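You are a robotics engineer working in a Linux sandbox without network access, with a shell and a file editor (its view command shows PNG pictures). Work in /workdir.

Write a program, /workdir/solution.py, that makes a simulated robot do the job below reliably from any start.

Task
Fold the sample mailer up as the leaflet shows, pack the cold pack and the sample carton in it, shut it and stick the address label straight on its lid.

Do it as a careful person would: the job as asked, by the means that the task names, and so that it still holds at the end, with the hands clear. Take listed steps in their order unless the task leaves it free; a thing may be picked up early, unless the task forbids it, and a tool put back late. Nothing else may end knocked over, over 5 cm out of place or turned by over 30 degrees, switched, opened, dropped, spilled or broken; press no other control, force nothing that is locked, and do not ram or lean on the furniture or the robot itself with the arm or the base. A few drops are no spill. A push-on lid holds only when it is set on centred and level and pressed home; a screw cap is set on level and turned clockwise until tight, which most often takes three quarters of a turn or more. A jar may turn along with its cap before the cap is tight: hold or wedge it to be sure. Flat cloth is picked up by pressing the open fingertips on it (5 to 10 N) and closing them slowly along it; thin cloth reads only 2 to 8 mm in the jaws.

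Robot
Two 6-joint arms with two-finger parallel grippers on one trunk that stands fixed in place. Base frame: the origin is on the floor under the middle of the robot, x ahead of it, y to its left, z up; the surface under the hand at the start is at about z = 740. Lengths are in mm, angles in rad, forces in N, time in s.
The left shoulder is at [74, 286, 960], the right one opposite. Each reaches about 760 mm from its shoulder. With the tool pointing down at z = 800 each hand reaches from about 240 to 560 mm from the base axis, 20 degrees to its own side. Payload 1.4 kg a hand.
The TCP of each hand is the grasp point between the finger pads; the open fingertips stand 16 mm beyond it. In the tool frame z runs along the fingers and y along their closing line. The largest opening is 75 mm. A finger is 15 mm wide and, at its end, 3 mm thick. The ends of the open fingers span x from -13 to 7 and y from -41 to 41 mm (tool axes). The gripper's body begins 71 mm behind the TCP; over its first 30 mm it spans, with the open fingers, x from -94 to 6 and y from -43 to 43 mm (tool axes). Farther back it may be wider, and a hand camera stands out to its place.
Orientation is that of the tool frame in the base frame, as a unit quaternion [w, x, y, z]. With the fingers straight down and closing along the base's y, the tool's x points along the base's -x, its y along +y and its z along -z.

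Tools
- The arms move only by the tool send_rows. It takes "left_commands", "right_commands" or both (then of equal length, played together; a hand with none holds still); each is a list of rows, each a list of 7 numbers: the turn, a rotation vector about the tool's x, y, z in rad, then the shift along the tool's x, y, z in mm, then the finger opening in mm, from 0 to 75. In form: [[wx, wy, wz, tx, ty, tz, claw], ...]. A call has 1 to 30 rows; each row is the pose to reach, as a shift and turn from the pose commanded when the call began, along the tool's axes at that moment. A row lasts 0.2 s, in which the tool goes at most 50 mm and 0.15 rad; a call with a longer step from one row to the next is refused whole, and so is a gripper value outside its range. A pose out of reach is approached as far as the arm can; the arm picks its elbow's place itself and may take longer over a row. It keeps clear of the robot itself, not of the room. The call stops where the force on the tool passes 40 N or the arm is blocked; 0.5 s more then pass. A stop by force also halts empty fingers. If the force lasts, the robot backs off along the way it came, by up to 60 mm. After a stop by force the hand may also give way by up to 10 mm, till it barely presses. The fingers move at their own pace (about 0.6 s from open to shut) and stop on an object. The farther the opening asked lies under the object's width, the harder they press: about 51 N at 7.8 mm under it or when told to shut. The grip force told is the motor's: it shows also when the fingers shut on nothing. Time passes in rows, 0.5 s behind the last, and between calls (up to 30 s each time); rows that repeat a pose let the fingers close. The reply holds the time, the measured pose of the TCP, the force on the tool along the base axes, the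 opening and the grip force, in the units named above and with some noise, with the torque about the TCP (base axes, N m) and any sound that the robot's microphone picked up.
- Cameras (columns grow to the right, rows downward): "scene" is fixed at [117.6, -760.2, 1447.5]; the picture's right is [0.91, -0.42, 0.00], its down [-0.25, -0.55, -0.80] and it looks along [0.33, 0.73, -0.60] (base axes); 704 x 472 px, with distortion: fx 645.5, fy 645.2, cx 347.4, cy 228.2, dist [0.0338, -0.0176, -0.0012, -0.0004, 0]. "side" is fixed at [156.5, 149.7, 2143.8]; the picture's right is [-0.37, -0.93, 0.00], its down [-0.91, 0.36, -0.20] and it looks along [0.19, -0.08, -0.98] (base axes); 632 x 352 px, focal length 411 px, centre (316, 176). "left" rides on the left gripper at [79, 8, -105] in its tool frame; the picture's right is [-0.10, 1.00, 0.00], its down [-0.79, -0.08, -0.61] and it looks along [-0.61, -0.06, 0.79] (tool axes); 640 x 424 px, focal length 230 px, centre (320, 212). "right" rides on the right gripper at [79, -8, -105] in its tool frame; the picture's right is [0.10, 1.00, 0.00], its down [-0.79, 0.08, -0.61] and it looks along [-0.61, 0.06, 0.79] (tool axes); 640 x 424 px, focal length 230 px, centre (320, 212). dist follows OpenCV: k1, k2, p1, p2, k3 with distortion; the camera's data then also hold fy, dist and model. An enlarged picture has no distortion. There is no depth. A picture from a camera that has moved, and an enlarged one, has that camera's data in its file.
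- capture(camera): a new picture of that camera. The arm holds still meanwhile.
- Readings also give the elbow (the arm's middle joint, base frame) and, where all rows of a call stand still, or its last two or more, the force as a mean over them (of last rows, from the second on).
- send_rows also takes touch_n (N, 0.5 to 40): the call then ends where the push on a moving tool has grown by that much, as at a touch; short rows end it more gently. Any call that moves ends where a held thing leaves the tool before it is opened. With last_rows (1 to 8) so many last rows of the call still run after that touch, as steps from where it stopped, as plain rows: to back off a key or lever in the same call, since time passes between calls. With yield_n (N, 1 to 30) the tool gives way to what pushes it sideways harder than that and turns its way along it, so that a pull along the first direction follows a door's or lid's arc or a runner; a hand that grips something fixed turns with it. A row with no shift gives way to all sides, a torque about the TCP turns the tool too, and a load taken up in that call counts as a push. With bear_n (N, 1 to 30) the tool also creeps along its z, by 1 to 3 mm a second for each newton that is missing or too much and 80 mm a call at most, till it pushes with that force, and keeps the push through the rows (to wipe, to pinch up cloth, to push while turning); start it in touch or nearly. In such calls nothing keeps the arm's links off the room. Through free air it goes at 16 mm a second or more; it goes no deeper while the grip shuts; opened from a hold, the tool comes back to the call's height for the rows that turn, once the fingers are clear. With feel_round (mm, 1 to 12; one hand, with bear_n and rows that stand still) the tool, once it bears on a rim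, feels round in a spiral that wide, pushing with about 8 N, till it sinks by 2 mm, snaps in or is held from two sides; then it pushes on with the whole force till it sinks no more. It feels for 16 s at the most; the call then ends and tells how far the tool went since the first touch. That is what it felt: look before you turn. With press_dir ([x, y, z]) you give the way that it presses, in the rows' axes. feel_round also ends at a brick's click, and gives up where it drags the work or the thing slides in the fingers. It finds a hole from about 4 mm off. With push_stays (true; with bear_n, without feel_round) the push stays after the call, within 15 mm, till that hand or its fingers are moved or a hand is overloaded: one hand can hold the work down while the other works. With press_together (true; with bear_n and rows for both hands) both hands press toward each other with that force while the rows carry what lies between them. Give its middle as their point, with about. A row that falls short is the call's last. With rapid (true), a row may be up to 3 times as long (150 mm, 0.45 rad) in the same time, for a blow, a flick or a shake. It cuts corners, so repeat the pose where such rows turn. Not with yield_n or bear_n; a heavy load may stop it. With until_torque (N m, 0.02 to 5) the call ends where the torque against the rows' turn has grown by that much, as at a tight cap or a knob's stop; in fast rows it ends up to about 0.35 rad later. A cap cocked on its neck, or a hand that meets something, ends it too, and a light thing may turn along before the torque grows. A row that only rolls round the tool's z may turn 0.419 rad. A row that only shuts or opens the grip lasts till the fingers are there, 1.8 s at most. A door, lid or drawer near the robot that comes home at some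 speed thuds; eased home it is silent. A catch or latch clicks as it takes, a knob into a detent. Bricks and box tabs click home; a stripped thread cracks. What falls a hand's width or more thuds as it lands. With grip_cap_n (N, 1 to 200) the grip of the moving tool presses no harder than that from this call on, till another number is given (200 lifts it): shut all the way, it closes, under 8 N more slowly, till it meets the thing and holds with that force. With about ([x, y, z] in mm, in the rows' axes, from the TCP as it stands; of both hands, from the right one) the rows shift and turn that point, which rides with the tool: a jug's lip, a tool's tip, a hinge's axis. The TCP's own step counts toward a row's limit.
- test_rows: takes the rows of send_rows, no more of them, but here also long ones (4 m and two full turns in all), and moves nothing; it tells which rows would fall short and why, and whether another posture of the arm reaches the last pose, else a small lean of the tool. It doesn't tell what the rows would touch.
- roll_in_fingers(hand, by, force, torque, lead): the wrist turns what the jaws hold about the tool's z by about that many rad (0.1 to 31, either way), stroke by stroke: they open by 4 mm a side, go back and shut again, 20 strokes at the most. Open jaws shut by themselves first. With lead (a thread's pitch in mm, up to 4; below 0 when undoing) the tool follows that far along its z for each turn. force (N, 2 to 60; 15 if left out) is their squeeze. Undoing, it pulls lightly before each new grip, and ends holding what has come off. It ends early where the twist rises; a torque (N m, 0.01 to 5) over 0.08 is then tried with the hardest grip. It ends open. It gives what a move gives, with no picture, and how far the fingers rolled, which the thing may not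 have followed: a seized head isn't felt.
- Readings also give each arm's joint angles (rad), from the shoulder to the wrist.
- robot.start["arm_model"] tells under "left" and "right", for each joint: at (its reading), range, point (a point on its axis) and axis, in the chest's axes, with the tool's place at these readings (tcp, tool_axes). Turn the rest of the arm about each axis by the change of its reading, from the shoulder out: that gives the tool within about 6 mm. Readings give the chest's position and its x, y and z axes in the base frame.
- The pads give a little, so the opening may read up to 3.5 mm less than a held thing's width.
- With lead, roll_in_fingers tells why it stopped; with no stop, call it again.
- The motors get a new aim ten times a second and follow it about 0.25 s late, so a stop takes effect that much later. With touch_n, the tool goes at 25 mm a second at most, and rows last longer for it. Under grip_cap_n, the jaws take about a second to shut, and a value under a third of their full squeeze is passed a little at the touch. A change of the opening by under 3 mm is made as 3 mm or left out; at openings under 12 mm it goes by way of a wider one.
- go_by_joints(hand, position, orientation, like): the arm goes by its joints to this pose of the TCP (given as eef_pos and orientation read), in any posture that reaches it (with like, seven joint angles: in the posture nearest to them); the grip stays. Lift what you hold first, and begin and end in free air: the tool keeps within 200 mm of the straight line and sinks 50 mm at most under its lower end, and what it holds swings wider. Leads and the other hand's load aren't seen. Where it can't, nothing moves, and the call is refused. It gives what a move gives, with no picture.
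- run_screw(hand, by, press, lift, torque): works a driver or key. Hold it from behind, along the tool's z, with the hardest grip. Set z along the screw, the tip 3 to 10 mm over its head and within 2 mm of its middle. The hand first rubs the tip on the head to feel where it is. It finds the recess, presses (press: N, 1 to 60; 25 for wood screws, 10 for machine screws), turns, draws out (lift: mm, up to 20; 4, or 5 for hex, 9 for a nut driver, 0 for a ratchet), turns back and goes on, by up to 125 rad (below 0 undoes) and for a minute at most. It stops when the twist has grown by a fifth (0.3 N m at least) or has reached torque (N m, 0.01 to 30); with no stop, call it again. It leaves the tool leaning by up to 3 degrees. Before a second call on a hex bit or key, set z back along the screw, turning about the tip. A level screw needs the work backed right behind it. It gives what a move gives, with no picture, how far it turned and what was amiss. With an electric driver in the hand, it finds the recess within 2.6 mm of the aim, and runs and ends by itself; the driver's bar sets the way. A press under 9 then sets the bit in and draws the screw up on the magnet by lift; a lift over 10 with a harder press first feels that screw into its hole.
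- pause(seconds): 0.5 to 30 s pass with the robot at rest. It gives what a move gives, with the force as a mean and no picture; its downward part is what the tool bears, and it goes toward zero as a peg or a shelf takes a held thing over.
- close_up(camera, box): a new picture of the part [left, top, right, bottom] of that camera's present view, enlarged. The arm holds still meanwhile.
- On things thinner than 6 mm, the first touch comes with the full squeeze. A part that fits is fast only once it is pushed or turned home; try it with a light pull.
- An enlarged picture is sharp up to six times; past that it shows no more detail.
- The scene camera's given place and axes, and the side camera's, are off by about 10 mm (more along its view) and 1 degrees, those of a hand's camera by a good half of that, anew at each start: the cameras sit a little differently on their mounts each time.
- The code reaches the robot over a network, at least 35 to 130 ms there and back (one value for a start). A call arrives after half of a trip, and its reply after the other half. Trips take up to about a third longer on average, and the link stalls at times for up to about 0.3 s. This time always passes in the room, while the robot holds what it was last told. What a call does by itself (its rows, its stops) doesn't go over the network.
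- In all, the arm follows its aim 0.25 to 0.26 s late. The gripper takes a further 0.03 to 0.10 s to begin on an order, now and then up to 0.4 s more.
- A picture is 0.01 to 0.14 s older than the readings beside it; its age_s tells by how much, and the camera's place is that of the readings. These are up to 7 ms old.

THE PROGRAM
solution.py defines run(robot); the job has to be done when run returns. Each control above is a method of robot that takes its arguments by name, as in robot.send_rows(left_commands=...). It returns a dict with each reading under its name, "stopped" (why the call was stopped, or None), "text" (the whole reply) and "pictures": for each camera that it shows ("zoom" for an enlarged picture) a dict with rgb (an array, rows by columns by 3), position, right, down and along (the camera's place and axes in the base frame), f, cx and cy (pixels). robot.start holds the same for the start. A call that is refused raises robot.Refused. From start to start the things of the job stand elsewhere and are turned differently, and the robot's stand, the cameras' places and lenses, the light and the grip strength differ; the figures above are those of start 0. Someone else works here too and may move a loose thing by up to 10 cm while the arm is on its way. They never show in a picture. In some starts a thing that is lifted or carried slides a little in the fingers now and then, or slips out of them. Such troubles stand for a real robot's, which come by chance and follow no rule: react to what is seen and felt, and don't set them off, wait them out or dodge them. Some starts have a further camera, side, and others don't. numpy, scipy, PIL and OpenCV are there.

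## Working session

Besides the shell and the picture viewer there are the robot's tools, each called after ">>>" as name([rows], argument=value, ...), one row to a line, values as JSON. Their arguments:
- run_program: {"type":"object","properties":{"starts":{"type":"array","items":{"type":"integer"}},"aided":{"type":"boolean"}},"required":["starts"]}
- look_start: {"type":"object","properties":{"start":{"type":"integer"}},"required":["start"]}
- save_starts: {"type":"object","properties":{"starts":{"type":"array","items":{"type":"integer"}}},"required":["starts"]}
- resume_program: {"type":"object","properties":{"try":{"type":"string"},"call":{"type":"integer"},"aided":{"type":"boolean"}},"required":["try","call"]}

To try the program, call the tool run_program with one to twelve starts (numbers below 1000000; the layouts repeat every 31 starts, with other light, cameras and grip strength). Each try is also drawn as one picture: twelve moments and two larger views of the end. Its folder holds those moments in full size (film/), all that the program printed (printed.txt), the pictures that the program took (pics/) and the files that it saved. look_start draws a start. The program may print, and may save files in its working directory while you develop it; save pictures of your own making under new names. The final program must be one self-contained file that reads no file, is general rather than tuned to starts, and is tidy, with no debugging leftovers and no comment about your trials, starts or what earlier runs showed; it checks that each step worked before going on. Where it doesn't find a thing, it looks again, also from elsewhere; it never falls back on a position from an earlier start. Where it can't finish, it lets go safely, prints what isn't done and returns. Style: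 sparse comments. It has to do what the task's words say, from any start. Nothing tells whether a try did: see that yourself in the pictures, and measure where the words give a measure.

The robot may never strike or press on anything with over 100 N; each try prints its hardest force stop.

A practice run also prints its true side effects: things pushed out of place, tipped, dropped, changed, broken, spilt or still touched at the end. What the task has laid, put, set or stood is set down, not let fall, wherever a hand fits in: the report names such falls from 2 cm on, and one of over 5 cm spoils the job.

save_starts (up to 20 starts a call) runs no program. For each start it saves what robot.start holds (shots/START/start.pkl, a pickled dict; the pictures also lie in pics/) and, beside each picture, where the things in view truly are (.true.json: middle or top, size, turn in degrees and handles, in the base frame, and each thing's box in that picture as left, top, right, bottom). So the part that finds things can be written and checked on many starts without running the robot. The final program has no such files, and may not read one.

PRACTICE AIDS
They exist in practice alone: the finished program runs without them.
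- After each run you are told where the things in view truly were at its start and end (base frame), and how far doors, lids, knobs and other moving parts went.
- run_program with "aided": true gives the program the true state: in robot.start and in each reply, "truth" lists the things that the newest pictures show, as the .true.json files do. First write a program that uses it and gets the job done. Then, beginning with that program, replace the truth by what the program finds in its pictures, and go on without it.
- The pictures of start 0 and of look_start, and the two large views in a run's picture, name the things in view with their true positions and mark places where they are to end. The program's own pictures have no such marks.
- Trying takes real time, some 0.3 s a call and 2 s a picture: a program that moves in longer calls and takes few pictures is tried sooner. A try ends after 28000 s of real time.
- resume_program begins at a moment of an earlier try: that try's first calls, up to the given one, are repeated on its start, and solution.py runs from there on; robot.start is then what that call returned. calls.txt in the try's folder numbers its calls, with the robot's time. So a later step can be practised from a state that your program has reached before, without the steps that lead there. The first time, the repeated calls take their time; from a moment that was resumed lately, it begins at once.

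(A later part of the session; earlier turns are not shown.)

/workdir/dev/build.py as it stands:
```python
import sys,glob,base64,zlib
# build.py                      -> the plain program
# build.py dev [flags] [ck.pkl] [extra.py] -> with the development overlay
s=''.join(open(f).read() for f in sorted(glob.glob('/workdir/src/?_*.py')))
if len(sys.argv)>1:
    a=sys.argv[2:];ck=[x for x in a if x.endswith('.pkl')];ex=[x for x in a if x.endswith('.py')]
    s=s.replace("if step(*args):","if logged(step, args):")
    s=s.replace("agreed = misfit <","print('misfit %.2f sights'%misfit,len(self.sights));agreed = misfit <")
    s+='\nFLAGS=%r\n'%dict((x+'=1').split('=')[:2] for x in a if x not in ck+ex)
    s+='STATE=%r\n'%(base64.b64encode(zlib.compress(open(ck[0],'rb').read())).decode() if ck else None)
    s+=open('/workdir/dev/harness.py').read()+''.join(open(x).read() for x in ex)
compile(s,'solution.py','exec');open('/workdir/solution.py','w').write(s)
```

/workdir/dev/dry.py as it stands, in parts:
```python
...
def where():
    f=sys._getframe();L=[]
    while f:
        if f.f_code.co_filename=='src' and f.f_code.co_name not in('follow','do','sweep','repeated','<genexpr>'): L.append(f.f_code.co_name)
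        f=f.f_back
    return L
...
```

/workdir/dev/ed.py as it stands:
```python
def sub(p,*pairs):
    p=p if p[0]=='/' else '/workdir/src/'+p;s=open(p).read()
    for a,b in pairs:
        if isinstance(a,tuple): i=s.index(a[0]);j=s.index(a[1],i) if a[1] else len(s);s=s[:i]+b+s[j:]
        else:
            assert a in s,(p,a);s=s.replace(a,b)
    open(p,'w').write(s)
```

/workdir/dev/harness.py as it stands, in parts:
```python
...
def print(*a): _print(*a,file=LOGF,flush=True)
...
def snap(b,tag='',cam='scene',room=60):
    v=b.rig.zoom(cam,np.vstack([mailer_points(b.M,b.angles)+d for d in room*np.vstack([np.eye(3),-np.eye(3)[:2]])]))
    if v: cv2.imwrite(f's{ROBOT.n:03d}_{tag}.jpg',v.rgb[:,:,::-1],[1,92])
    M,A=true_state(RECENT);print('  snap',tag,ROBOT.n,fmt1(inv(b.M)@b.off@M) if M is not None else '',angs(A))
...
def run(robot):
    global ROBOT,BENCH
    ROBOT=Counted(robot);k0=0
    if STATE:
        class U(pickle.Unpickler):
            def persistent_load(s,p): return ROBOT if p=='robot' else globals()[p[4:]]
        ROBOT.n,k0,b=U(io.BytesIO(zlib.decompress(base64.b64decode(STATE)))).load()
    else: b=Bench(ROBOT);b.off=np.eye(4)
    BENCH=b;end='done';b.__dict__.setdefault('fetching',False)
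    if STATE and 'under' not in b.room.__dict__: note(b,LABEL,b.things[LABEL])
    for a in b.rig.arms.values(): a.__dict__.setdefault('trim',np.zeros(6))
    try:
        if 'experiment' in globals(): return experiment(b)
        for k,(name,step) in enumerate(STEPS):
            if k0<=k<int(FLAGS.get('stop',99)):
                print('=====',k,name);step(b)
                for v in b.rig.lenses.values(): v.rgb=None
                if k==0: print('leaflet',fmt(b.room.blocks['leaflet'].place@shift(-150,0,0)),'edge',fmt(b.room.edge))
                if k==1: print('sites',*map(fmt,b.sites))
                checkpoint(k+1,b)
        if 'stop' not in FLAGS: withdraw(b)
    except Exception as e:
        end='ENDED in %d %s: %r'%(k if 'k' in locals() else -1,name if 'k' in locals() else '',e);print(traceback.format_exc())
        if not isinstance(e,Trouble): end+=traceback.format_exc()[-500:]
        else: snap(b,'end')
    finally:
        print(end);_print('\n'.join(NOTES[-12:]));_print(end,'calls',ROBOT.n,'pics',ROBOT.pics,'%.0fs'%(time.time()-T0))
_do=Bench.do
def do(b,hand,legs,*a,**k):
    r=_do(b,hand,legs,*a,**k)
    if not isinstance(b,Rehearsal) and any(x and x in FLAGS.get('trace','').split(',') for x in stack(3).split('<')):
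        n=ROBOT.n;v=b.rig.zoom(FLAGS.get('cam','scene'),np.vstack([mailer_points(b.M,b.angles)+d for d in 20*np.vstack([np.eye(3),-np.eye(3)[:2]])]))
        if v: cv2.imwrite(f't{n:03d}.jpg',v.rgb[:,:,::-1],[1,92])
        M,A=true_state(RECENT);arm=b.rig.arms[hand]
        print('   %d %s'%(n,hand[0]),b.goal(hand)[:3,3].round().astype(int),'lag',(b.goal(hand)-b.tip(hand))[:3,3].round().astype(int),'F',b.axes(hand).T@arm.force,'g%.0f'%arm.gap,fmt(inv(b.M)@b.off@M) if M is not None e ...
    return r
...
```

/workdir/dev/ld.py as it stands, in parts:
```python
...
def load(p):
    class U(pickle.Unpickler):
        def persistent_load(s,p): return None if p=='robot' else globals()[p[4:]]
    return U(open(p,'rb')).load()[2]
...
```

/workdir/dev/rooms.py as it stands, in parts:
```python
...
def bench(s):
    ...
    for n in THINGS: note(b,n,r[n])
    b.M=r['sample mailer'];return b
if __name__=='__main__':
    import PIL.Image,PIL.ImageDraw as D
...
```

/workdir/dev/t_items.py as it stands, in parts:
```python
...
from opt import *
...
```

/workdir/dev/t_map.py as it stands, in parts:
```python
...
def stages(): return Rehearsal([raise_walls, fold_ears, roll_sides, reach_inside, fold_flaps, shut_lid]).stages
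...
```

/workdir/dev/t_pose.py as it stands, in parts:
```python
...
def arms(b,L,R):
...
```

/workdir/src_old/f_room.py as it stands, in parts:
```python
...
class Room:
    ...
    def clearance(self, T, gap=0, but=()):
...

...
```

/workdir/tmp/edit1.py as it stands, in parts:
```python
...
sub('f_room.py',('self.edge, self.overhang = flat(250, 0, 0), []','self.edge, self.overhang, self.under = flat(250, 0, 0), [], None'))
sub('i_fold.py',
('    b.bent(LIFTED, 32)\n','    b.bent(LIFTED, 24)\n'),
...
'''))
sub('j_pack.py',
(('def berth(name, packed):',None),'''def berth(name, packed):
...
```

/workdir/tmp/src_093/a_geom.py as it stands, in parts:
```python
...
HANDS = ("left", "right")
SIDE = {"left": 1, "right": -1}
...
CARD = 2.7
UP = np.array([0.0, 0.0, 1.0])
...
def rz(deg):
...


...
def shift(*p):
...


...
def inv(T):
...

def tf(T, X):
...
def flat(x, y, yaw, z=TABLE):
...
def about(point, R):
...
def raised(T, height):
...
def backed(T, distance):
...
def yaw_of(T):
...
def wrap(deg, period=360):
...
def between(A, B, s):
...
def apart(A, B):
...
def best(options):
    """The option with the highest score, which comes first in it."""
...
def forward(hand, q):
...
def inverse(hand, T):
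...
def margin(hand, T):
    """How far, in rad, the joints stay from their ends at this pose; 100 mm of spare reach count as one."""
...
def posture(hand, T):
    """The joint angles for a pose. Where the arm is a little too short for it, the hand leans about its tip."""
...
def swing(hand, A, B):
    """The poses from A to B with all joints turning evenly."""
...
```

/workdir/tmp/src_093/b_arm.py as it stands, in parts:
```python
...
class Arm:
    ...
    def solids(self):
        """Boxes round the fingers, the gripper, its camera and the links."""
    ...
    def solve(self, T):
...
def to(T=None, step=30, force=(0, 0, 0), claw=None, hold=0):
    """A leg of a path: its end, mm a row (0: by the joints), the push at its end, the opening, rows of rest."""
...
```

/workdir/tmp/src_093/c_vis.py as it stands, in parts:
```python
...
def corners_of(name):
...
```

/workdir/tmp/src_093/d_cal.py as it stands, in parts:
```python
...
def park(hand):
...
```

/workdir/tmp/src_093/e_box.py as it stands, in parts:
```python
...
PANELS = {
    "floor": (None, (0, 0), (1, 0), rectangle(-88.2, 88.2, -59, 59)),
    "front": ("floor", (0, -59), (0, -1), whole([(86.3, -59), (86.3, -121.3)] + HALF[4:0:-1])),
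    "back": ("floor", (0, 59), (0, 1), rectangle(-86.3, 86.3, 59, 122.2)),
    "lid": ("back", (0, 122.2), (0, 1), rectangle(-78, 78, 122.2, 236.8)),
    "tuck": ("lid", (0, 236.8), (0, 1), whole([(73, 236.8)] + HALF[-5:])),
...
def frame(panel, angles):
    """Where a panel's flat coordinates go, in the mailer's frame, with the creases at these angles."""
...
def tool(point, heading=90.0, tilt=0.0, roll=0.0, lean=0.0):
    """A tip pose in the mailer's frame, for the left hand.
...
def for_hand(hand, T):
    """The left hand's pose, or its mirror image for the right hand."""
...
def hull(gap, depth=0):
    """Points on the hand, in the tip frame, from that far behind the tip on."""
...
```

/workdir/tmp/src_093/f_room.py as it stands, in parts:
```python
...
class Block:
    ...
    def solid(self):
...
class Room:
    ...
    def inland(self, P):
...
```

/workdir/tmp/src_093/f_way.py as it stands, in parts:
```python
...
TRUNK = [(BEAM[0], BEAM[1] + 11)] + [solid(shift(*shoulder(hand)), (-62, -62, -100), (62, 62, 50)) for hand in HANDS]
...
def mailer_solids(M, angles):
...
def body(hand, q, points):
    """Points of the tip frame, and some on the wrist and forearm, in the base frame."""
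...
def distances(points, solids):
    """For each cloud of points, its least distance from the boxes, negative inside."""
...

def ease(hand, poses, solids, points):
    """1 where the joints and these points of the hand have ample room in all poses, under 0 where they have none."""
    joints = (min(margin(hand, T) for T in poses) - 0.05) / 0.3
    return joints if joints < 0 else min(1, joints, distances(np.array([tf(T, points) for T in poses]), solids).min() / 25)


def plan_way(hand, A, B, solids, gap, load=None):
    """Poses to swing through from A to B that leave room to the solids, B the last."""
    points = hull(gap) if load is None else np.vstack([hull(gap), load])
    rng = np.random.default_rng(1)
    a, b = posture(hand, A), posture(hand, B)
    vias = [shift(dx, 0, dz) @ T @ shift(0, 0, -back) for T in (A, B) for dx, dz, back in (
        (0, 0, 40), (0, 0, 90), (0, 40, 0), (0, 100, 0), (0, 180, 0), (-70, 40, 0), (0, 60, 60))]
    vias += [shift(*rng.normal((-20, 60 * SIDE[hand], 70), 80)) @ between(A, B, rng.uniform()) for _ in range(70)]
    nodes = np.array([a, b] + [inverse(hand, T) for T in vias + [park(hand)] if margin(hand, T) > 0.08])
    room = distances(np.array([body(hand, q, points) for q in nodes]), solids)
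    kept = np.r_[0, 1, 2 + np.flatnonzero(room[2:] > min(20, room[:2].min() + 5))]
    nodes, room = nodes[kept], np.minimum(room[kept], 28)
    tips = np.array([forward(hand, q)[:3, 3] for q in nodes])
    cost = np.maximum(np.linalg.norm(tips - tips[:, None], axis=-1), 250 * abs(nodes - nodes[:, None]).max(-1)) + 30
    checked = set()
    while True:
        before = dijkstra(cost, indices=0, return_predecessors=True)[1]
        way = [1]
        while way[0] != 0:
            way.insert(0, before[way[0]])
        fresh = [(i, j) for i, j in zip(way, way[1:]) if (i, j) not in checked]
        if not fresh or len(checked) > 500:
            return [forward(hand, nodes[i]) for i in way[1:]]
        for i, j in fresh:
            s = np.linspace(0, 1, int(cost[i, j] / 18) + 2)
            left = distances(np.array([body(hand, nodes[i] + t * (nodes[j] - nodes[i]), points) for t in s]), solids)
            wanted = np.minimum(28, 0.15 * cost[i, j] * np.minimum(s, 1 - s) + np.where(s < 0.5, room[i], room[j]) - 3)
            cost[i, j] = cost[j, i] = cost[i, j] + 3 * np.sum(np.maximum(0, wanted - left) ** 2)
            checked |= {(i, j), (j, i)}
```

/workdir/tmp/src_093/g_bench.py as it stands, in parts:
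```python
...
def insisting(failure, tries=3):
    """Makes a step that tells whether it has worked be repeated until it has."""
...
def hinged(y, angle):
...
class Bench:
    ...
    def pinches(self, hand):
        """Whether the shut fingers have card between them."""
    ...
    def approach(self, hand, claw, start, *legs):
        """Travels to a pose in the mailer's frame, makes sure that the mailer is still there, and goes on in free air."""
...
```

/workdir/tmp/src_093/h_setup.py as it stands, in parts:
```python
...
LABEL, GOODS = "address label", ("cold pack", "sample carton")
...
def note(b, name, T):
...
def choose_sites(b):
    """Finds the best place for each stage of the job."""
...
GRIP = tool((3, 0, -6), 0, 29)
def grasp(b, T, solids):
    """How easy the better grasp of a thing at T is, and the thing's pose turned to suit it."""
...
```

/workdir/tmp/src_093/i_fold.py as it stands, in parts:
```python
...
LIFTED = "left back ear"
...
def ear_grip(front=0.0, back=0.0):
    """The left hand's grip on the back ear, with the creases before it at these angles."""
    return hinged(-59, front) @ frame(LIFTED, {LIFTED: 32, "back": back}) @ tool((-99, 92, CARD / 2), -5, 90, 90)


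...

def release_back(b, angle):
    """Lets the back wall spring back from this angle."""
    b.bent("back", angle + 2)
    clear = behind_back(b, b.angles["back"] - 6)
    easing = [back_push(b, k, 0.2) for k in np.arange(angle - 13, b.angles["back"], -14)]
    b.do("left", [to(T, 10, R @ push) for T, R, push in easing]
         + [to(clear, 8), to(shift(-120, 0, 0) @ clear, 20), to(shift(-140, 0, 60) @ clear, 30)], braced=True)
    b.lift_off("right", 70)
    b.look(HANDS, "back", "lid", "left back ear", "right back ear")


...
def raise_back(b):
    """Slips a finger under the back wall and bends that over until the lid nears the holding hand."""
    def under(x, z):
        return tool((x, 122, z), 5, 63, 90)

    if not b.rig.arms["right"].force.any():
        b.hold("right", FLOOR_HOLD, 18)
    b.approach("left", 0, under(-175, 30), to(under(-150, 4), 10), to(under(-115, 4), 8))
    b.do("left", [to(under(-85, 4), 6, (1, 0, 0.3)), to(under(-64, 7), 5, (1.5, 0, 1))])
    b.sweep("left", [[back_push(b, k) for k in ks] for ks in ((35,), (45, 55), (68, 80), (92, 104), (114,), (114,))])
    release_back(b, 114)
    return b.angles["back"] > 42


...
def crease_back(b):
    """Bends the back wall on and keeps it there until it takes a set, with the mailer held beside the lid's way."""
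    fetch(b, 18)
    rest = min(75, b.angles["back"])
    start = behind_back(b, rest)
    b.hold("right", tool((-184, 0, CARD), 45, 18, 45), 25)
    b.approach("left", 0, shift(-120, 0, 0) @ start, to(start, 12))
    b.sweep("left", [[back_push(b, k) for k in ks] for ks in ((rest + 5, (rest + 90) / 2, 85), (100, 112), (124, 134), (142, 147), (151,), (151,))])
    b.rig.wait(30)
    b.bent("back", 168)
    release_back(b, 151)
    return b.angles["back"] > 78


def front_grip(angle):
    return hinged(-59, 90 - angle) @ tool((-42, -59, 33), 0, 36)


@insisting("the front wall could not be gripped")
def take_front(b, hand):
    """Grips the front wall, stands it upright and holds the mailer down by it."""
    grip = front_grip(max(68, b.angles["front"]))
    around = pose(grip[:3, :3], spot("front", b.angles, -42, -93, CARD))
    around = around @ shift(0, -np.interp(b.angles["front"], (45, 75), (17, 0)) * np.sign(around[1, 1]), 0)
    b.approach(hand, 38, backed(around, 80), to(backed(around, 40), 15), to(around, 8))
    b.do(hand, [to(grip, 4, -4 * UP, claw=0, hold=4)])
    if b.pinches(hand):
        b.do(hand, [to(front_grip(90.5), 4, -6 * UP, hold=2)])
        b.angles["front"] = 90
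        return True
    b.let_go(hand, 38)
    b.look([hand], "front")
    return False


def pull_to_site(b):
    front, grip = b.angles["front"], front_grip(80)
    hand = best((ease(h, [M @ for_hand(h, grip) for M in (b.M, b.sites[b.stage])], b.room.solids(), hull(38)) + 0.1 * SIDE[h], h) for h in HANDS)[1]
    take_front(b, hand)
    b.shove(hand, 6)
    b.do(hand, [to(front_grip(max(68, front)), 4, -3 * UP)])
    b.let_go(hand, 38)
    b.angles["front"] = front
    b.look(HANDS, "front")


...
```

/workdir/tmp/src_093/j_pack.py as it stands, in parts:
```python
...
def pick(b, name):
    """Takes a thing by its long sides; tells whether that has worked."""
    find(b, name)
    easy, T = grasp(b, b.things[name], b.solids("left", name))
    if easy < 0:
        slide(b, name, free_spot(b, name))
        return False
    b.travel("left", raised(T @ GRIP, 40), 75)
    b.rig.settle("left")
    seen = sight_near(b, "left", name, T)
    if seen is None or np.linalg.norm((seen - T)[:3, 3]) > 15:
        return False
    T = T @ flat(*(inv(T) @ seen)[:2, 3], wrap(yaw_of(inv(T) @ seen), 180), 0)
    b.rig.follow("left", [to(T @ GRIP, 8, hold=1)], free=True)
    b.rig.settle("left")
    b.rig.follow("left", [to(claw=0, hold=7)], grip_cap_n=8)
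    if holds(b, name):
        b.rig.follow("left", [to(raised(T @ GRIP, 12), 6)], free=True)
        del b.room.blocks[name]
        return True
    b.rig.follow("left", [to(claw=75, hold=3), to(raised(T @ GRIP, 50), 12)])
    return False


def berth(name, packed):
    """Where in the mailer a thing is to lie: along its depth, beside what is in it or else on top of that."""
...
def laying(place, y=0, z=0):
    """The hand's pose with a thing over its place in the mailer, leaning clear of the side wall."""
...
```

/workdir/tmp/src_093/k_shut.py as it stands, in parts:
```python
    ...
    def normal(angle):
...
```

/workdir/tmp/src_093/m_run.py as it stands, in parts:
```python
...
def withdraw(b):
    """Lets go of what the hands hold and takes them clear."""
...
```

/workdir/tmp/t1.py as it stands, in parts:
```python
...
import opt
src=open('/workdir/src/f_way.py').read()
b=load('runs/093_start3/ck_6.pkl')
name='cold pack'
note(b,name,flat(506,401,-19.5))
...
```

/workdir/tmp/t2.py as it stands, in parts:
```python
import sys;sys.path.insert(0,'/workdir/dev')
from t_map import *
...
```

```bash
cd /workdir; cat dev/ed.py; cat > tmp/e1.py <<'E'
import sys;sys.path.insert(0,'/workdir/dev')
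from ed import sub
sub('f_way.py',(('def ease(hand','            checked |= {(i, j), (j, i)}\n'),'''def ease(hand, poses, solids, points):
    """1 where the joints, the arm and these points of the hand have ample room in all poses, under 0 where they have none."""
    joints = (min(margin(hand, T) for T in poses) - 0.05) / 0.3
    if joints < 0:
        return joints
    return min(1, joints, distances(np.array([body(hand, inverse(hand, T), points) for T in poses]), solids).min() / 25)


def cheapest_way(hand, A, B, vias, clearance):
    """The postures on the best way from A over the vias to B, and what its tight spots cost."""
    nodes = np.array([posture(hand, A), posture(hand, B)] + [inverse(hand, T) for T in vias if margin(hand, T) > 0.08])
    room = clearance(nodes)
    kept = np.r_[0, 1, 2 + np.flatnonzero(room[2:] > min(20, room[:2].min() + 5))]
    nodes, room = nodes[kept], np.minimum(room[kept], 28)
    tips = np.array([forward(hand, q)[:3, 3] for q in nodes])
    length = np.maximum(np.linalg.norm(tips - tips[:, None], axis=-1), 250 * abs(nodes - nodes[:, None]).max(-1)) + 30
    tight = np.full(length.shape, np.nan)

    def tightness(i, j):
        count = int(length[i, j] / 18) + 2
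        for s in np.linspace(0, 1, count)[count // 2 % 4::4], np.linspace(0, 1, count):
            wanted = np.minimum(28, 0.15 * length[i, j] * np.minimum(s, 1 - s) + np.where(s < 0.5, room[i], room[j]) - 3)
            total = 3 * count * np.mean(np.maximum(0, wanted - clearance(nodes[i] + np.outer(s, nodes[j] - nodes[i]))) ** 2)
            if total > 4000:
                break
        return total

    while True:
        before = dijkstra(length + np.nan_to_num(tight), indices=0, return_predecessors=True)[1]
        way = [1]
        while way[0] != 0:
            way.insert(0, before[way[0]])
        fresh = [(i, j) for i, j in zip(way, way[1:]) if np.isnan(tight[i, j])]
        if not fresh:
            return nodes[way[1:]], tight[way[:-1], way[1:]].sum()
        i, j = fresh[0]
        tight[i, j] = tight[j, i] = tightness(i, j)


def plan_way(hand, A, B, solids, gap, load=None):
    """Poses to swing through from A to B that leave room to the solids, B the last."""
    points = hull(gap) if load is None else np.vstack([hull(gap), load])
    rng, nodes = np.random.default_rng(1), []
    near = [park(hand)] + [shift(dx, 0, dz) @ backed(T, back) for T in (A, B) for dx, dz, back in (
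        (0, 0, 40), (0, 0, 90), (0, 40, 0), (0, 100, 0), (0, 180, 0), (-70, 40, 0), (0, 60, 60))]
    for count, spread in ((0, 0), (60, 80), (90, 120)):
        vias = [shift(*rng.normal((-20, 60 * SIDE[hand], 70), spread)) @ between(A, B, rng.uniform()) for _ in range(count)]
        nodes, tight = cheapest_way(hand, A, B, near + vias + [forward(hand, q) for q in nodes[:-1]],
                                    lambda postures: distances(np.array([body(hand, q, points) for q in postures]), solids))
        if tight < 60 + 4 * count:
            break
    return [forward(hand, q) for q in nodes]
'''))
E
python tmp/e1.py; tail -c 600 src/f_way.py
```

```text
def sub(p,*pairs):
    p=p if p[0]=='/' else '/workdir/src/'+p;s=open(p).read()
    for a,b in pairs:
        if isinstance(a,tuple): i=s.index(a[0]);j=s.index(a[1],i) if a[1] else len(s);s=s[:i]+b+s[j:]
        else:
            assert a in s,(p,a);s=s.replace(a,b)
    open(p,'w').write(s)
(0, 100, 0), (0, 180, 0), (-70, 40, 0), (0, 60, 60))]
    for count, spread in ((0, 0), (60, 80), (90, 120)):
        vias = [shift(*rng.normal((-20, 60 * SIDE[hand], 70), spread)) @ between(A, B, rng.uniform()) for _ in range(count)]
        nodes, tight = cheapest_way(hand, A, B, near + vias + [forward(hand, q) for q in nodes[:-1]],
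                                    lambda postures: distances(np.array([body(hand, q, points) for q in postures]), solids))
        if tight < 60 + 4 * count:
            break
    return [forward(hand, q) for q in nodes]
            checked |= {(i, j), (j, i)}
```

```bash
cd /workdir; cat > tmp/e1.py <<'E'
import sys;sys.path.insert(0,'/workdir/dev')
from ed import sub
sub('f_way.py',('            checked |= {(i, j), (j, i)}\n',''),('for count, spread in ((0, 0), (60, 80), (90, 120)):','for count, spread in ((60, 80), (90, 120)):'),('if tight < 60 + 4 * count:','if tight < 500:'))
sub('i_fold.py',
('''    return hinged(-59, front) @ frame(LIFTED, {LIFTED: 32, "back": back}) @ tool((-99, 92, CARD / 2), -5, 90, 90)
''','''    angles = {LIFTED: np.interp(front, (20, 60), (32, 21)), "back": back}
    return hinged(-59, front) @ frame(LIFTED, angles) @ tool((-99, 92, CARD / 2), -5, 90, 90)
'''),
('''def release_back(b, angle):''','''def aside(T, distance, height=0):
    """The pushing finger drawn out to the side, with the hand swung round toward the front."""
    return shift(-distance, 0, height) @ about(T[:3, 3], rz(distance / 5)) @ T


def release_back(b, angle):'''),
('to(shift(-120, 0, 0) @ clear, 20), to(shift(-140, 0, 60) @ clear, 30)]','to(aside(clear, 110), 20), to(aside(clear, 130, 60), 30)]'),
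('''b.approach("left", 0, under(-175, 30), to(under(-150, 4), 10), to(under(-115, 4), 8))''','''mouth = under(-115, 4)
    b.approach("left", 0, aside(mouth, 60, 26), to(aside(mouth, 35), 10), to(mouth, 8))'''),
('shift(-120, 0, 0) @ start, to(start, 12))','aside(start, 110), to(start, 12))'),
(('def front_grip(angle):','    if b.pinches(hand):\n        b.do(hand, [to(front_grip(90.5)'),'''def front_grip(angle, height=33, out=0):
    return hinged(-59, 90 - angle) @ tool((-42, -59 - out, height), 0, 36)


@insisting("the front wall could not be gripped")
def take_front(b, hand):
    """Grips the front wall, stands it upright and holds the mailer down by it."""
    angle = max(84, b.angles["front"])
    slant = np.radians(min(60, angle - b.angles["front"]))
    height = min(33, 62 * np.cos(slant) - 20)
    around = front_grip(angle, height, (62 * np.sin(slant) + height * np.tan(slant)) / 2)
    b.approach(hand, 38 + 14 * slant, backed(around, 70), to(backed(around, 35), 15), to(around, 8))
    b.do(hand, [to(front_grip(angle), 4, -4 * UP, claw=0, hold=4)])
'''),
(('def pull_to_site(b):','    take_front(b, hand)\n    b.shove'),'''def pull_to_site(b):
    def room_for(hand):
        return min(ease(hand, [M @ for_hand(hand, front_grip(86))], b.room.solids() + mailer_solids(M, b.angles), hull(38, 72))
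                   for M in (b.M, b.sites[b.stage]))

    front, hand = b.angles["front"], best((room_for(hand) + 0.1 * SIDE[hand], hand) for hand in HANDS)[1]
'''),
('front_grip(max(68, front)), 4, -3 * UP)','front_grip(max(80, front)), 4, -3 * UP)'),
)
sub('j_pack.py',
('''    if seen is None or np.linalg.norm((seen - T)[:3, 3]) > 15:
        return False
    T = T @ flat(*(inv(T) @ seen)[:2, 3], wrap(yaw_of(inv(T) @ seen), 180), 0)
''','''    if seen is None or np.linalg.norm((seen - T)[:3, 3]) > 13 or abs(wrap(yaw_of(seen) - yaw_of(T), 180)) > 6:
        return False
'''))
sub('/workdir/dev/harness.py',("        else: snap(b,'end')\n","        else:\n            snap(b,'end')\n            try: withdraw(b)\n            except Exception as e2: end+=' withdraw: %r'%e2\n"))
E
python tmp/e1.py; cat > dev/t_way.py <<'E'
import sys;sys.path.insert(0,'/workdir/dev')
from ld import *
b=load('runs/093_start3/ck_6.pkl');name='cold pack';rng=np.random.default_rng(0)
r=b.rig.arms['right'];r.q=r.solve(park('right'));load_=tf(inv(GRIP),corners_of(name));pts=np.vstack([hull(54),load_])
for k in range(14):
    b.M=flat(rng.uniform(360,400),rng.uniform(40,140),rng.uniform(-92,-76))
    note(b,name,flat(rng.uniform(330,620),rng.uniform(330,560),rng.uniform(-90,90)) if k else flat(506,401,-19.5))
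    easy,T=grasp(b,b.things[name],b.solids('left',name))
    if easy<0: continue
    A=raised(T@GRIP,12);del b.room.blocks[name]
    place=berth(name,np.zeros((0,3)));B=b.M@laying(place,-4,96-place[2,3]);solids=b.solids('left')
    t=time.time();way=plan_way('left',A,B,solids,54,load_);o='%.1fs '%(time.time()-t);last=A
    for P in way:
        o+=str([round(float(distances(body('left',posture('left',Q),pts),solids))) for Q in swing('left',last,P)]);last=P
    print(o.replace(', ',' '))
E
python dev/t_way.py; python dev/t_map.py 1 2 | grep -v "^yaw -105" | awk 'NR>7'
```

```text
0.9s [34 50 68 71 58 38 32 46 54][54 41 34 29 28 31][21 11]
1.9s [36 45 59 76 65 52 41 32 27 21][19 29 37 39 49 46 35][51 46 39 34 24 11]
1.1s [16 28 51 81][78 83 84 72 72 68 71 65 69 62 37 13][33 53 68 51 36 24 16 11]
1.8s [9 10 33 41 47 56][45 32 30 30 40 37 21][42 45 35 32 11]
1.7s [32 47 40 35 42 62][71 56 45 41 30][26 31 39 48 47 46 44][37 29 32 11]
0.7s [34 55 69 80 81 66 53 41 35 36 44][41 43 39 46 57 61 57 53][50 51 44 27 11]
0.9s [22 29 42 50 58 43 46 51 34][34 33 33 34 38 44][38 41 32 11]
1.6s [37 49 64 82 72 61 50 48 58][42 36 33 29 32 37 45 56][39 24 11]
0.5s [13 30 46 55 51 41 36][43 48 42 36 43 47][40 29 19 11]
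0.6s [23 34 35 38 41 32][40 36 29 28 29 32 38][24 11]
0.7s [13 36 45 61 76 89 74][77 61 46 33 29 30 32 35 40 47][38 29 23 17 11]
0.6s [26 30 44 56 61 58 51 44 35][43 48 33 34 35 39 50][39 30 22 16 11]
1.5s [36 41 61 75 88 88 69 55 42 36][28 34 32 38 50 41 31][48 48 40 36 25 11]
2.7s [43 74 96 89 87 91][82 69 50 28 26 36 33 56 80 71][84 75 61 48 36 26 18 11]
yaw -90       240       210       180       150       120        90        60        30         0       -30       -60
  440       .0        .0        .0        .0        .0        .0        .0        .0        .0        .0     0.00#0   
  420       .0        .0        .0        .0        .0        .0     0.06#0    0.12#0    0.17#0    0.20#0    0.21#0   
  400       .0        .0        .0        .0     0.08#0    0.17#10   0.26#0    0.32#0    0.34#10   0.36#10   0.37#10  
  380       .0        .0        .10    0.09#10   0.13#10   0.16#10   0.25#10   0.27#10   0.26#10   b 23#12   b 23#12  
  360       .0        .10       .10       .10    b  5#12   b  5#12   b  5#12   b  5#12   b  5#12   b  5#12   b  5#12  
  340       .10       .10       .10       .10    b-13#2    b-13#2    b-13#2    b-13#2    b-13#2    b-13#2    b-13#2   
yaw -75       240       210       180       150       120        90        60        30         0       -30       -60
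  440       .0     0.06#0    0.18#10   0.27#10   0.27#10   0.24#10   0.22#10   0.23#10   0.25#10   0.25#10   0.26#10  
  420    0.05#21   0.13#10   0.16#10   0.24#10   0.20#10   0.16#10   0.14#10   0.15#10   0.18#10   0.21#10   0.22#10  
  400       .10    0.13#10   0.14#10   0.21#10   0.13#10   0.08#10   0.07#10   0.07#10   0.10#10   0.15#10   0.18#10  
  380       .10    0.15#10   0.13#10   0.18#10   b -6#10   b-11#10      .10       .10    0.03#10   0.08#10   0.14#10  
  360       .10       .10    b  5#10   b  5#10   b-10#10      .10       .10       .10       .10    0.01#10   0.08#10  
  340       .10       .10    b-15#10   b-15#10      .10       .10       .10       .10       .10       .10    b-15#10  
yaw -60       240       210       180       150       120        90        60        30         0       -30       -60
  440       .11    0.13#10   b -1#10   b -7#10      .10    b -5#10   b -6#10   0.07#10   0.12#30   0.06#30   0.03#30  
  420    0.12#11   0.08#10      .10       .10       .10       .10       .10       .10    0.04#30      .30       .30   
  400    b  2#10   0.04#10      .10       .10       .10       .10       .10       .10       .30       .30       .30   
  380    b-18#10   b-18#10      .10       .10       .10       .10       .10       .10       .30       .30       .30   
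  360    b-29#10   b-29#10      .10       .10       .10       .10       .10       .10       .30       .30       .30   
  340       .10    b-36#9       .10       .10       .10       .10       .10       .10       .30       .30       .30   
0 left [-97.  92.   9.] z [0.84, -0.09, -0.53] x [-0.07, -1.0, 0.05] 0
2 right [ 20. -88.  15.] z [-0.46, 0.26, -0.85] x [0.89, 0.07, -0.46] 0
9 left [-98. -13. 144.] z [0.93, 0.31, -0.2] x [-0.08, -0.37, -0.93] 0
10 left [-98. -34. 149.] z [0.93, 0.33, -0.16] x [-0.08, -0.24, -0.97] 0
11 right [ 29. -87.  28.] z [-0.46, 0.04, -0.89] x [0.89, -0.06, -0.46] 0
12 right [  48. -104.   84.] z [-0.46, 0.26, -0.85] x [0.89, 0.07, -0.46] 0
21 left [-115.  122.    4.] z [0.89, 0.08, -0.45] x [0.09, -1.0, -0.0] 0
30 left [-176.  125.   40.] z [0.84, 0.43, -0.33] x [0.45, -0.89, -0.0] 0
stage 2 16
  440       .2        .2        .2        .2        .2        .2        .2        .3        .3        .3        .3    
  420       .2        .2        .2        .2        .2        .2        .3        .3        .3        .3        .3    
  400       .2        .2        .2        .2        .2        .3        .3        .3        .3        .3        .3    
  380       .2        .2        .2        .2        .3        .3        .3        .3     0.02#3    0.07#3    0.08#3   
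  360       .2        .2        .2        .3        .3        .3     b  1#1    b  1#1    b  1#1    b  1#1    b  1#1   
  340       .2        .2        .3        .3        .3     b-16#1    b-16#1    b-16#1    b-16#1    b-16#1    b-16#1   
yaw -90       240       210       180       150       120        90        60        30         0       -30       -60
  440       .2        .2        .3        .3        .3     0.10#3    0.22#3    0.32#3    0.35#3    0.38#3    0.39#3   
  420       .2        .3        .3        .3     0.14#3    0.29#3    0.31#5    0.33#3    0.35#3    0.38#3    0.42#3   
  400       .2        .3        .3     0.16#3    0.30#3    0.30#5    0.31#5    0.33#3    0.35#3    0.39#3    0.43#3   
  380       .3        .3     0.13#3    0.30#10   0.30#3    0.30#5    0.31#5    0.33#3    0.36#3    0.39#3    0.43#3   
  360       .3        .3     0.22#3    b 19#13   b 19#13   b 19#13   b 19#13   b 19#13   b 19#13   b 19#13   b 19#13  
  340       .12    0.02#12   b -1#14   b -1#14   b -1#14   b -1#14   b -1#14   b -1#14   b -1#14   b -1#14   b -1#14  
yaw -75       240       210       180       150       120        90        60        30         0       -30       -60
  440       .11    0.12#11   0.28#11   0.31#3    0.33#3    0.36#3    0.40#3    0.44#3    0.49#3    0.50#9    0.44#9   
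  420    0.12#11   0.29#11   0.30#5    0.31#5    0.33#3    0.36#3    0.39#3    0.44#3    0.49#3    0.43#9    0.37#9   
  400    0.27#11   0.30#9    0.30#4    0.30#5    0.32#3    b 29#12   b 29#12   b 29#12   b 29#12   b 29#12   0.30#9   
  380    b  9#12   b  9#12   b  9#12   b  9#12   b  9#12   b  9#12   b  9#12   b  9#12   b  9#12   b  9#12   b  9#12  
  360    b -6#12   b -6#12   b -6#12   b -6#12   b -6#12   b -6#12   b -6#12   b -6#12   b -6#12   b -6#12   b -6#12  
  340    b-23#13   b-23#13   b-23#13   b-23#13   b-23#13   b-23#13   b-23#13   b-23#13   b-23#13   b-23#13   b-23#13  
yaw -60       240       210       180       150       120        90        60        30         0       -30       -60
  440       .0        .0        .0        .0        .0     0.03#11   0.12#11   0.13#9    0.05#9       .9        .9    
  420       .0        .0        .0        .11    0.10#11   b  9#12   b  9#9    0.06#9       .9        .9        .9    
  400       .0        .0     b -7#12   b -7#12   b -7#12   b -7#12   b -7#12      .9        .9        .9        .9    
  380       .0     b-21#12   b-21#12   b-21#12   b-21#12   b-21#12   b-21#12      .9        .9        .9        .9    
  360    b-36#13   b-36#13   b-36#13   b-36#13   b-36#13   b-36#13   b-36#13      .9        .9        .9        .9    
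  340       .14       .14    b-37#13   b-37#13   b-37#13   b-37#13   b-37#13      .9        .9        .9        .9    
0 right [184.   0.  48.] z [-0.22, 0.22, -0.95] x [-0.02, -0.98, -0.22] 0
1 right [184.   0.  15.] z [-0.22, 0.22, -0.95] x [-0.02, -0.98, -0.22] 0
2 left [-176.  118.   48.] z [0.84, 0.43, -0.33] x [0.45, -0.89, -0.0] 0
3 left [-66. 118.  48.] z [0.94, 0.08, -0.33] x [0.09, -1.0, -0.0] 0
4 left [-66.  94.  54.] z [0.94, 0.08, -0.33] x [0.09, -1.0, -0.0] 0
5 left [-66.  74.  61.] z [0.94, 0.08, -0.33] x [0.09, -1.0, -0.0] 0
9 left [-176.   96.   60.] z [0.84, 0.43, -0.33] x [0.45, -0.89, -0.0] 0
10 left [-196.   96.  120.] z [0.81, 0.49, -0.33] x [0.52, -0.86, -0.0] 0
11 right [184.   0.  73.] z [-0.22, 0.22, -0.95] x [-0.02, -0.98, -0.22] 0
12 left [ -83. -101.   76.] z [0.59, 0.08, -0.8] x [-0.81, 0.06, -0.58] 49
13 left [-63. -98.  48.] z [0.59, 0.08, -0.8] x [-0.81, 0.06, -0.58] 49
14 left [-42. -95.  20.] z [0.59, 0.08, -0.8] x [-0.81, 0.06, -0.58] 49
```

```bash
cd /workdir; cat > dev/t_sites.py <<'E'
import sys;sys.path.insert(0,'/workdir/dev')
from rooms import *
def rep(s):
    b=bench(s);t0=time.time();choose_sites(b);o=f'{s:2d}';room=b.room
    for k,(M,(poses,ml)) in enumerate(zip(b.sites,b.stages)):
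        if k==0: continue
        if k==1: poses=poses+b.stages[0][0]
        tag=lambda j:'%s%s'%(poses[j][0][0],','.join(map(str,poses[j][1][:3,3].round().astype(int))))
        m=[margin(h,M@T) for h,T,c in poses];P=[body(h,posture(h,M@T),hull(c)) for h,T,c in poses]
        fixed=room.overhang+[k_.solid() for n,k_ in room.blocks.items() if n not in GOODS]
        f=[distances(p,fixed) for p in P];t=[distances(p,TRUNK) for p in P];mm=distances(tf(M,ml),fixed+[room.under]);e=room.inland(tf(M,(0,-85,0))[:2])
        o+=' |%.0f %.0f %.0f'%(*M[:2,3],yaw_of(M)) if k==1 or apart(M,b.sites[k-1])[0]>0 or apart(M,b.sites[k-1])[1]>1e-6 else ' |='
        if min(m)<.17: o+=' J%.2f %s'%(min(m),tag(np.argmin(m)))
        if min(f)<15: o+=' F%.0f %s'%(min(f),tag(np.argmin(f)))
        if min(t)<12: o+=' B%.0f %s'%(min(t),tag(np.argmin(t)))
        if mm<10: o+=' M%.0f'%mm
        if e<10: o+=' E%.0f'%e
    return o
if __name__=='__main__':
    from multiprocessing import Pool
    for o in Pool(2).imap(rep,list(map(int,sys.argv[1:])) or range(31)): print(o,flush=True)
E
time python dev/t_sites.py
```

```text
 0 |395 -20 -90 |= |395 70 -90 |410 30 -90 |= |380 70 -80
 1 |440 20 -83 |= |395 40 -90 |410 30 -90 |= |380 70 -80
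 2 |395 -20 -90 |380 0 -90 |388 130 -90 |410 30 -90 |395 140 -90 |388 120 -77
 3 |440 20 -83 |= |425 30 -90 |410 30 -90 |410 90 -90 |380 90 -80
 4 |440 20 -83 |= |425 20 -90 |410 20 -90 |= |388 100 -77
 5 |388 30 -90 |= |350 190 -80 |410 30 -90 |= |365 40 -87
 6 |440 20 -83 |= |432 60 -90 |410 30 -90 |= |395 80 -80
 7 |425 100 -80 |402 120 -90 |372 190 -84 |425 130 -80 |365 210 -90 |372 160 -77
 8 |380 50 -90 |= |388 70 -90 |410 30 -90 |388 100 -90 |380 100 -80
 9 |425 100 -80 |= |380 180 -84 |425 130 -80 |425 130 -90 |372 100 -84
10 |395 -20 -90 |= |= |410 -20 -90 |395 0 -90 |380 70 -80
11 |425 100 -80 |410 70 -90 |350 170 -80 |410 30 -90 |= |365 90 -90
12 |395 0 -90 |= |395 190 -87 |425 130 -80 |418 130 -94 |380 110 -90
13 |425 100 -80 |425 100 -86 |418 200 -90 |425 130 -80 |425 130 -90 |410 130 -90 J0.15 l-30,-22,156 E9
14 |395 -20 -90 |= |395 80 -90 |410 30 -90 |380 30 -90 |380 80 -80
15 |350 70 -90 B-4 r20,-88,15 M-7 |372 70 -90 |388 130 -90 |410 30 -90 |388 180 -90 |388 120 -77
16 |388 30 -90 |= |395 140 -90 |425 130 -80 |402 150 -90 |380 140 -80
17 |395 -20 -90 |= |395 0 -90 |410 0 -90 |= |380 70 -80
18 |380 50 -90 |= |342 220 -80 |440 170 -74 |388 170 -90 |358 90 -94
19 |395 10 -90 |395 30 -90 |395 80 -90 |410 30 -90 |380 140 -90 |380 110 -80
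20 |365 80 -87 B11 r20,-88,15 M5 |372 70 -90 |388 80 -90 |410 30 -90 |440 140 -86 |380 110 -80
21 |425 100 -80 |410 110 -89 |410 170 -90 |425 130 -80 |410 160 -100 |380 150 -77
22 |388 -60 -90 |= |388 70 -90 |418 60 -83 |418 60 -90 |380 80 -80
23 |395 10 -90 |395 20 -90 |395 90 -90 |410 30 -90 |395 150 -90 |380 110 -80
24 |388 -60 -90 |372 -40 -91 |388 110 -90 |410 30 -90 |365 60 -90 |380 100 -80
25 |395 -20 -90 |388 0 -90 |388 90 -90 |410 30 -90 |410 140 -90 |380 110 -80
26 |440 20 -83 |= |440 40 -91 |440 20 -86 |440 80 -90 |425 100 -80
27 |395 -20 -90 |= |395 150 -90 |425 130 -80 |425 130 -90 |380 110 -80
28 |365 -40 -87 B11 r20,-88,15 M5 |388 20 -83 |388 80 -90 |425 100 -80 |388 140 -90 |380 110 -80
29 |380 -90 -90 |= |388 60 -90 |410 30 -90 |= |380 70 -80
30 |395 -20 -90 |= |395 110 -90 |418 100 -83 |395 100 -90 |380 110 -80
real	2m24.730s
user	4m38.535s
sys	0m0.221s
```

```bash
cd /workdir; cat > tmp/t2.py <<'E'
import sys;sys.path.insert(0,'/workdir/dev')
from t_map import *
res=[]
A={'front':78}
for y in (-88,-84):
 for head in (10,15,20,25,30):
  for tilt in (24,32,40,48):
    for roll in (-30,-15,0):
        H=tool((-20,y,CARD),head,tilt,roll);W=for_hand('right',H)
        ms=mailer_solids(hinged(-59,78),A);ms=[s for s,n in zip(ms,PANELS) if 'front' not in n]
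        d=distances(tf(W,hull(0,24)),ms);d0=distances(tf(W,hull(0)),ms)
        bm=min(distances(body('right',inverse('right',M@T),hull(0)),TRUNK) for M in (flat(345,-20,-90),flat(350,70,-90)) for T in (W,raised(W,45)))
        j=min(margin('right',M@T) for M in (flat(345,-20,-90),flat(425,100,-80),flat(440,20,-83)) for T in (W,raised(W,45)))
        res.append((min(d,bm+5,j*80),y,head,tilt,roll,round(d),round(d0),round(bm),round(j,2)))
for r in sorted(res)[::-1][:12]: print(r)
print([r for r in res if r[1:5]==(-88,30,32,-30)])
E
python tmp/t2.py | sed 's/np.float64//g'
```

```text
((8.066198569357839), -88, 20, 32, -15, 8, 8, 3, (0.5))
((7.7819974086529555), -84, 25, 32, -15, 9, 9, 3, (0.51))
((6.810839422870799), -84, 30, 24, -30, 8, 8, 2, (0.64))
((6.3454452748111425), -84, 20, 40, -15, 6, 6, 3, (0.38))
((5.301471204521109), -88, 20, 24, -15, 5, 5, 8, (0.65))
((4.855932729159237), -88, 15, 40, -15, 5, 5, 1, (0.38))
((4.493591750713421), -88, 20, 40, -15, 10, 10, -1, (0.37))
((4.168732970469117), -88, 15, 48, 0, 4, 4, 2, (0.3))
((4.153608166422616), -84, 20, 32, -15, 4, 4, 7, (0.51))
((3.8653581555974994), -88, 25, 24, -15, 4, 4, 4, (0.65))
((3.781997408652842), -88, 25, 32, -15, 13, 13, -1, (0.5))
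((3.681517822551598), -84, 30, 32, -15, 7, 7, -1, (0.51))
[((-4.5649024141031305), -88, 30, 32, -30, 17, 17, -10, (0.47))]
```

```bash
cd /workdir; cp -r src tmp/src_094; python dev/build.py dev keep quiet lab
```

```text
(no output)
```

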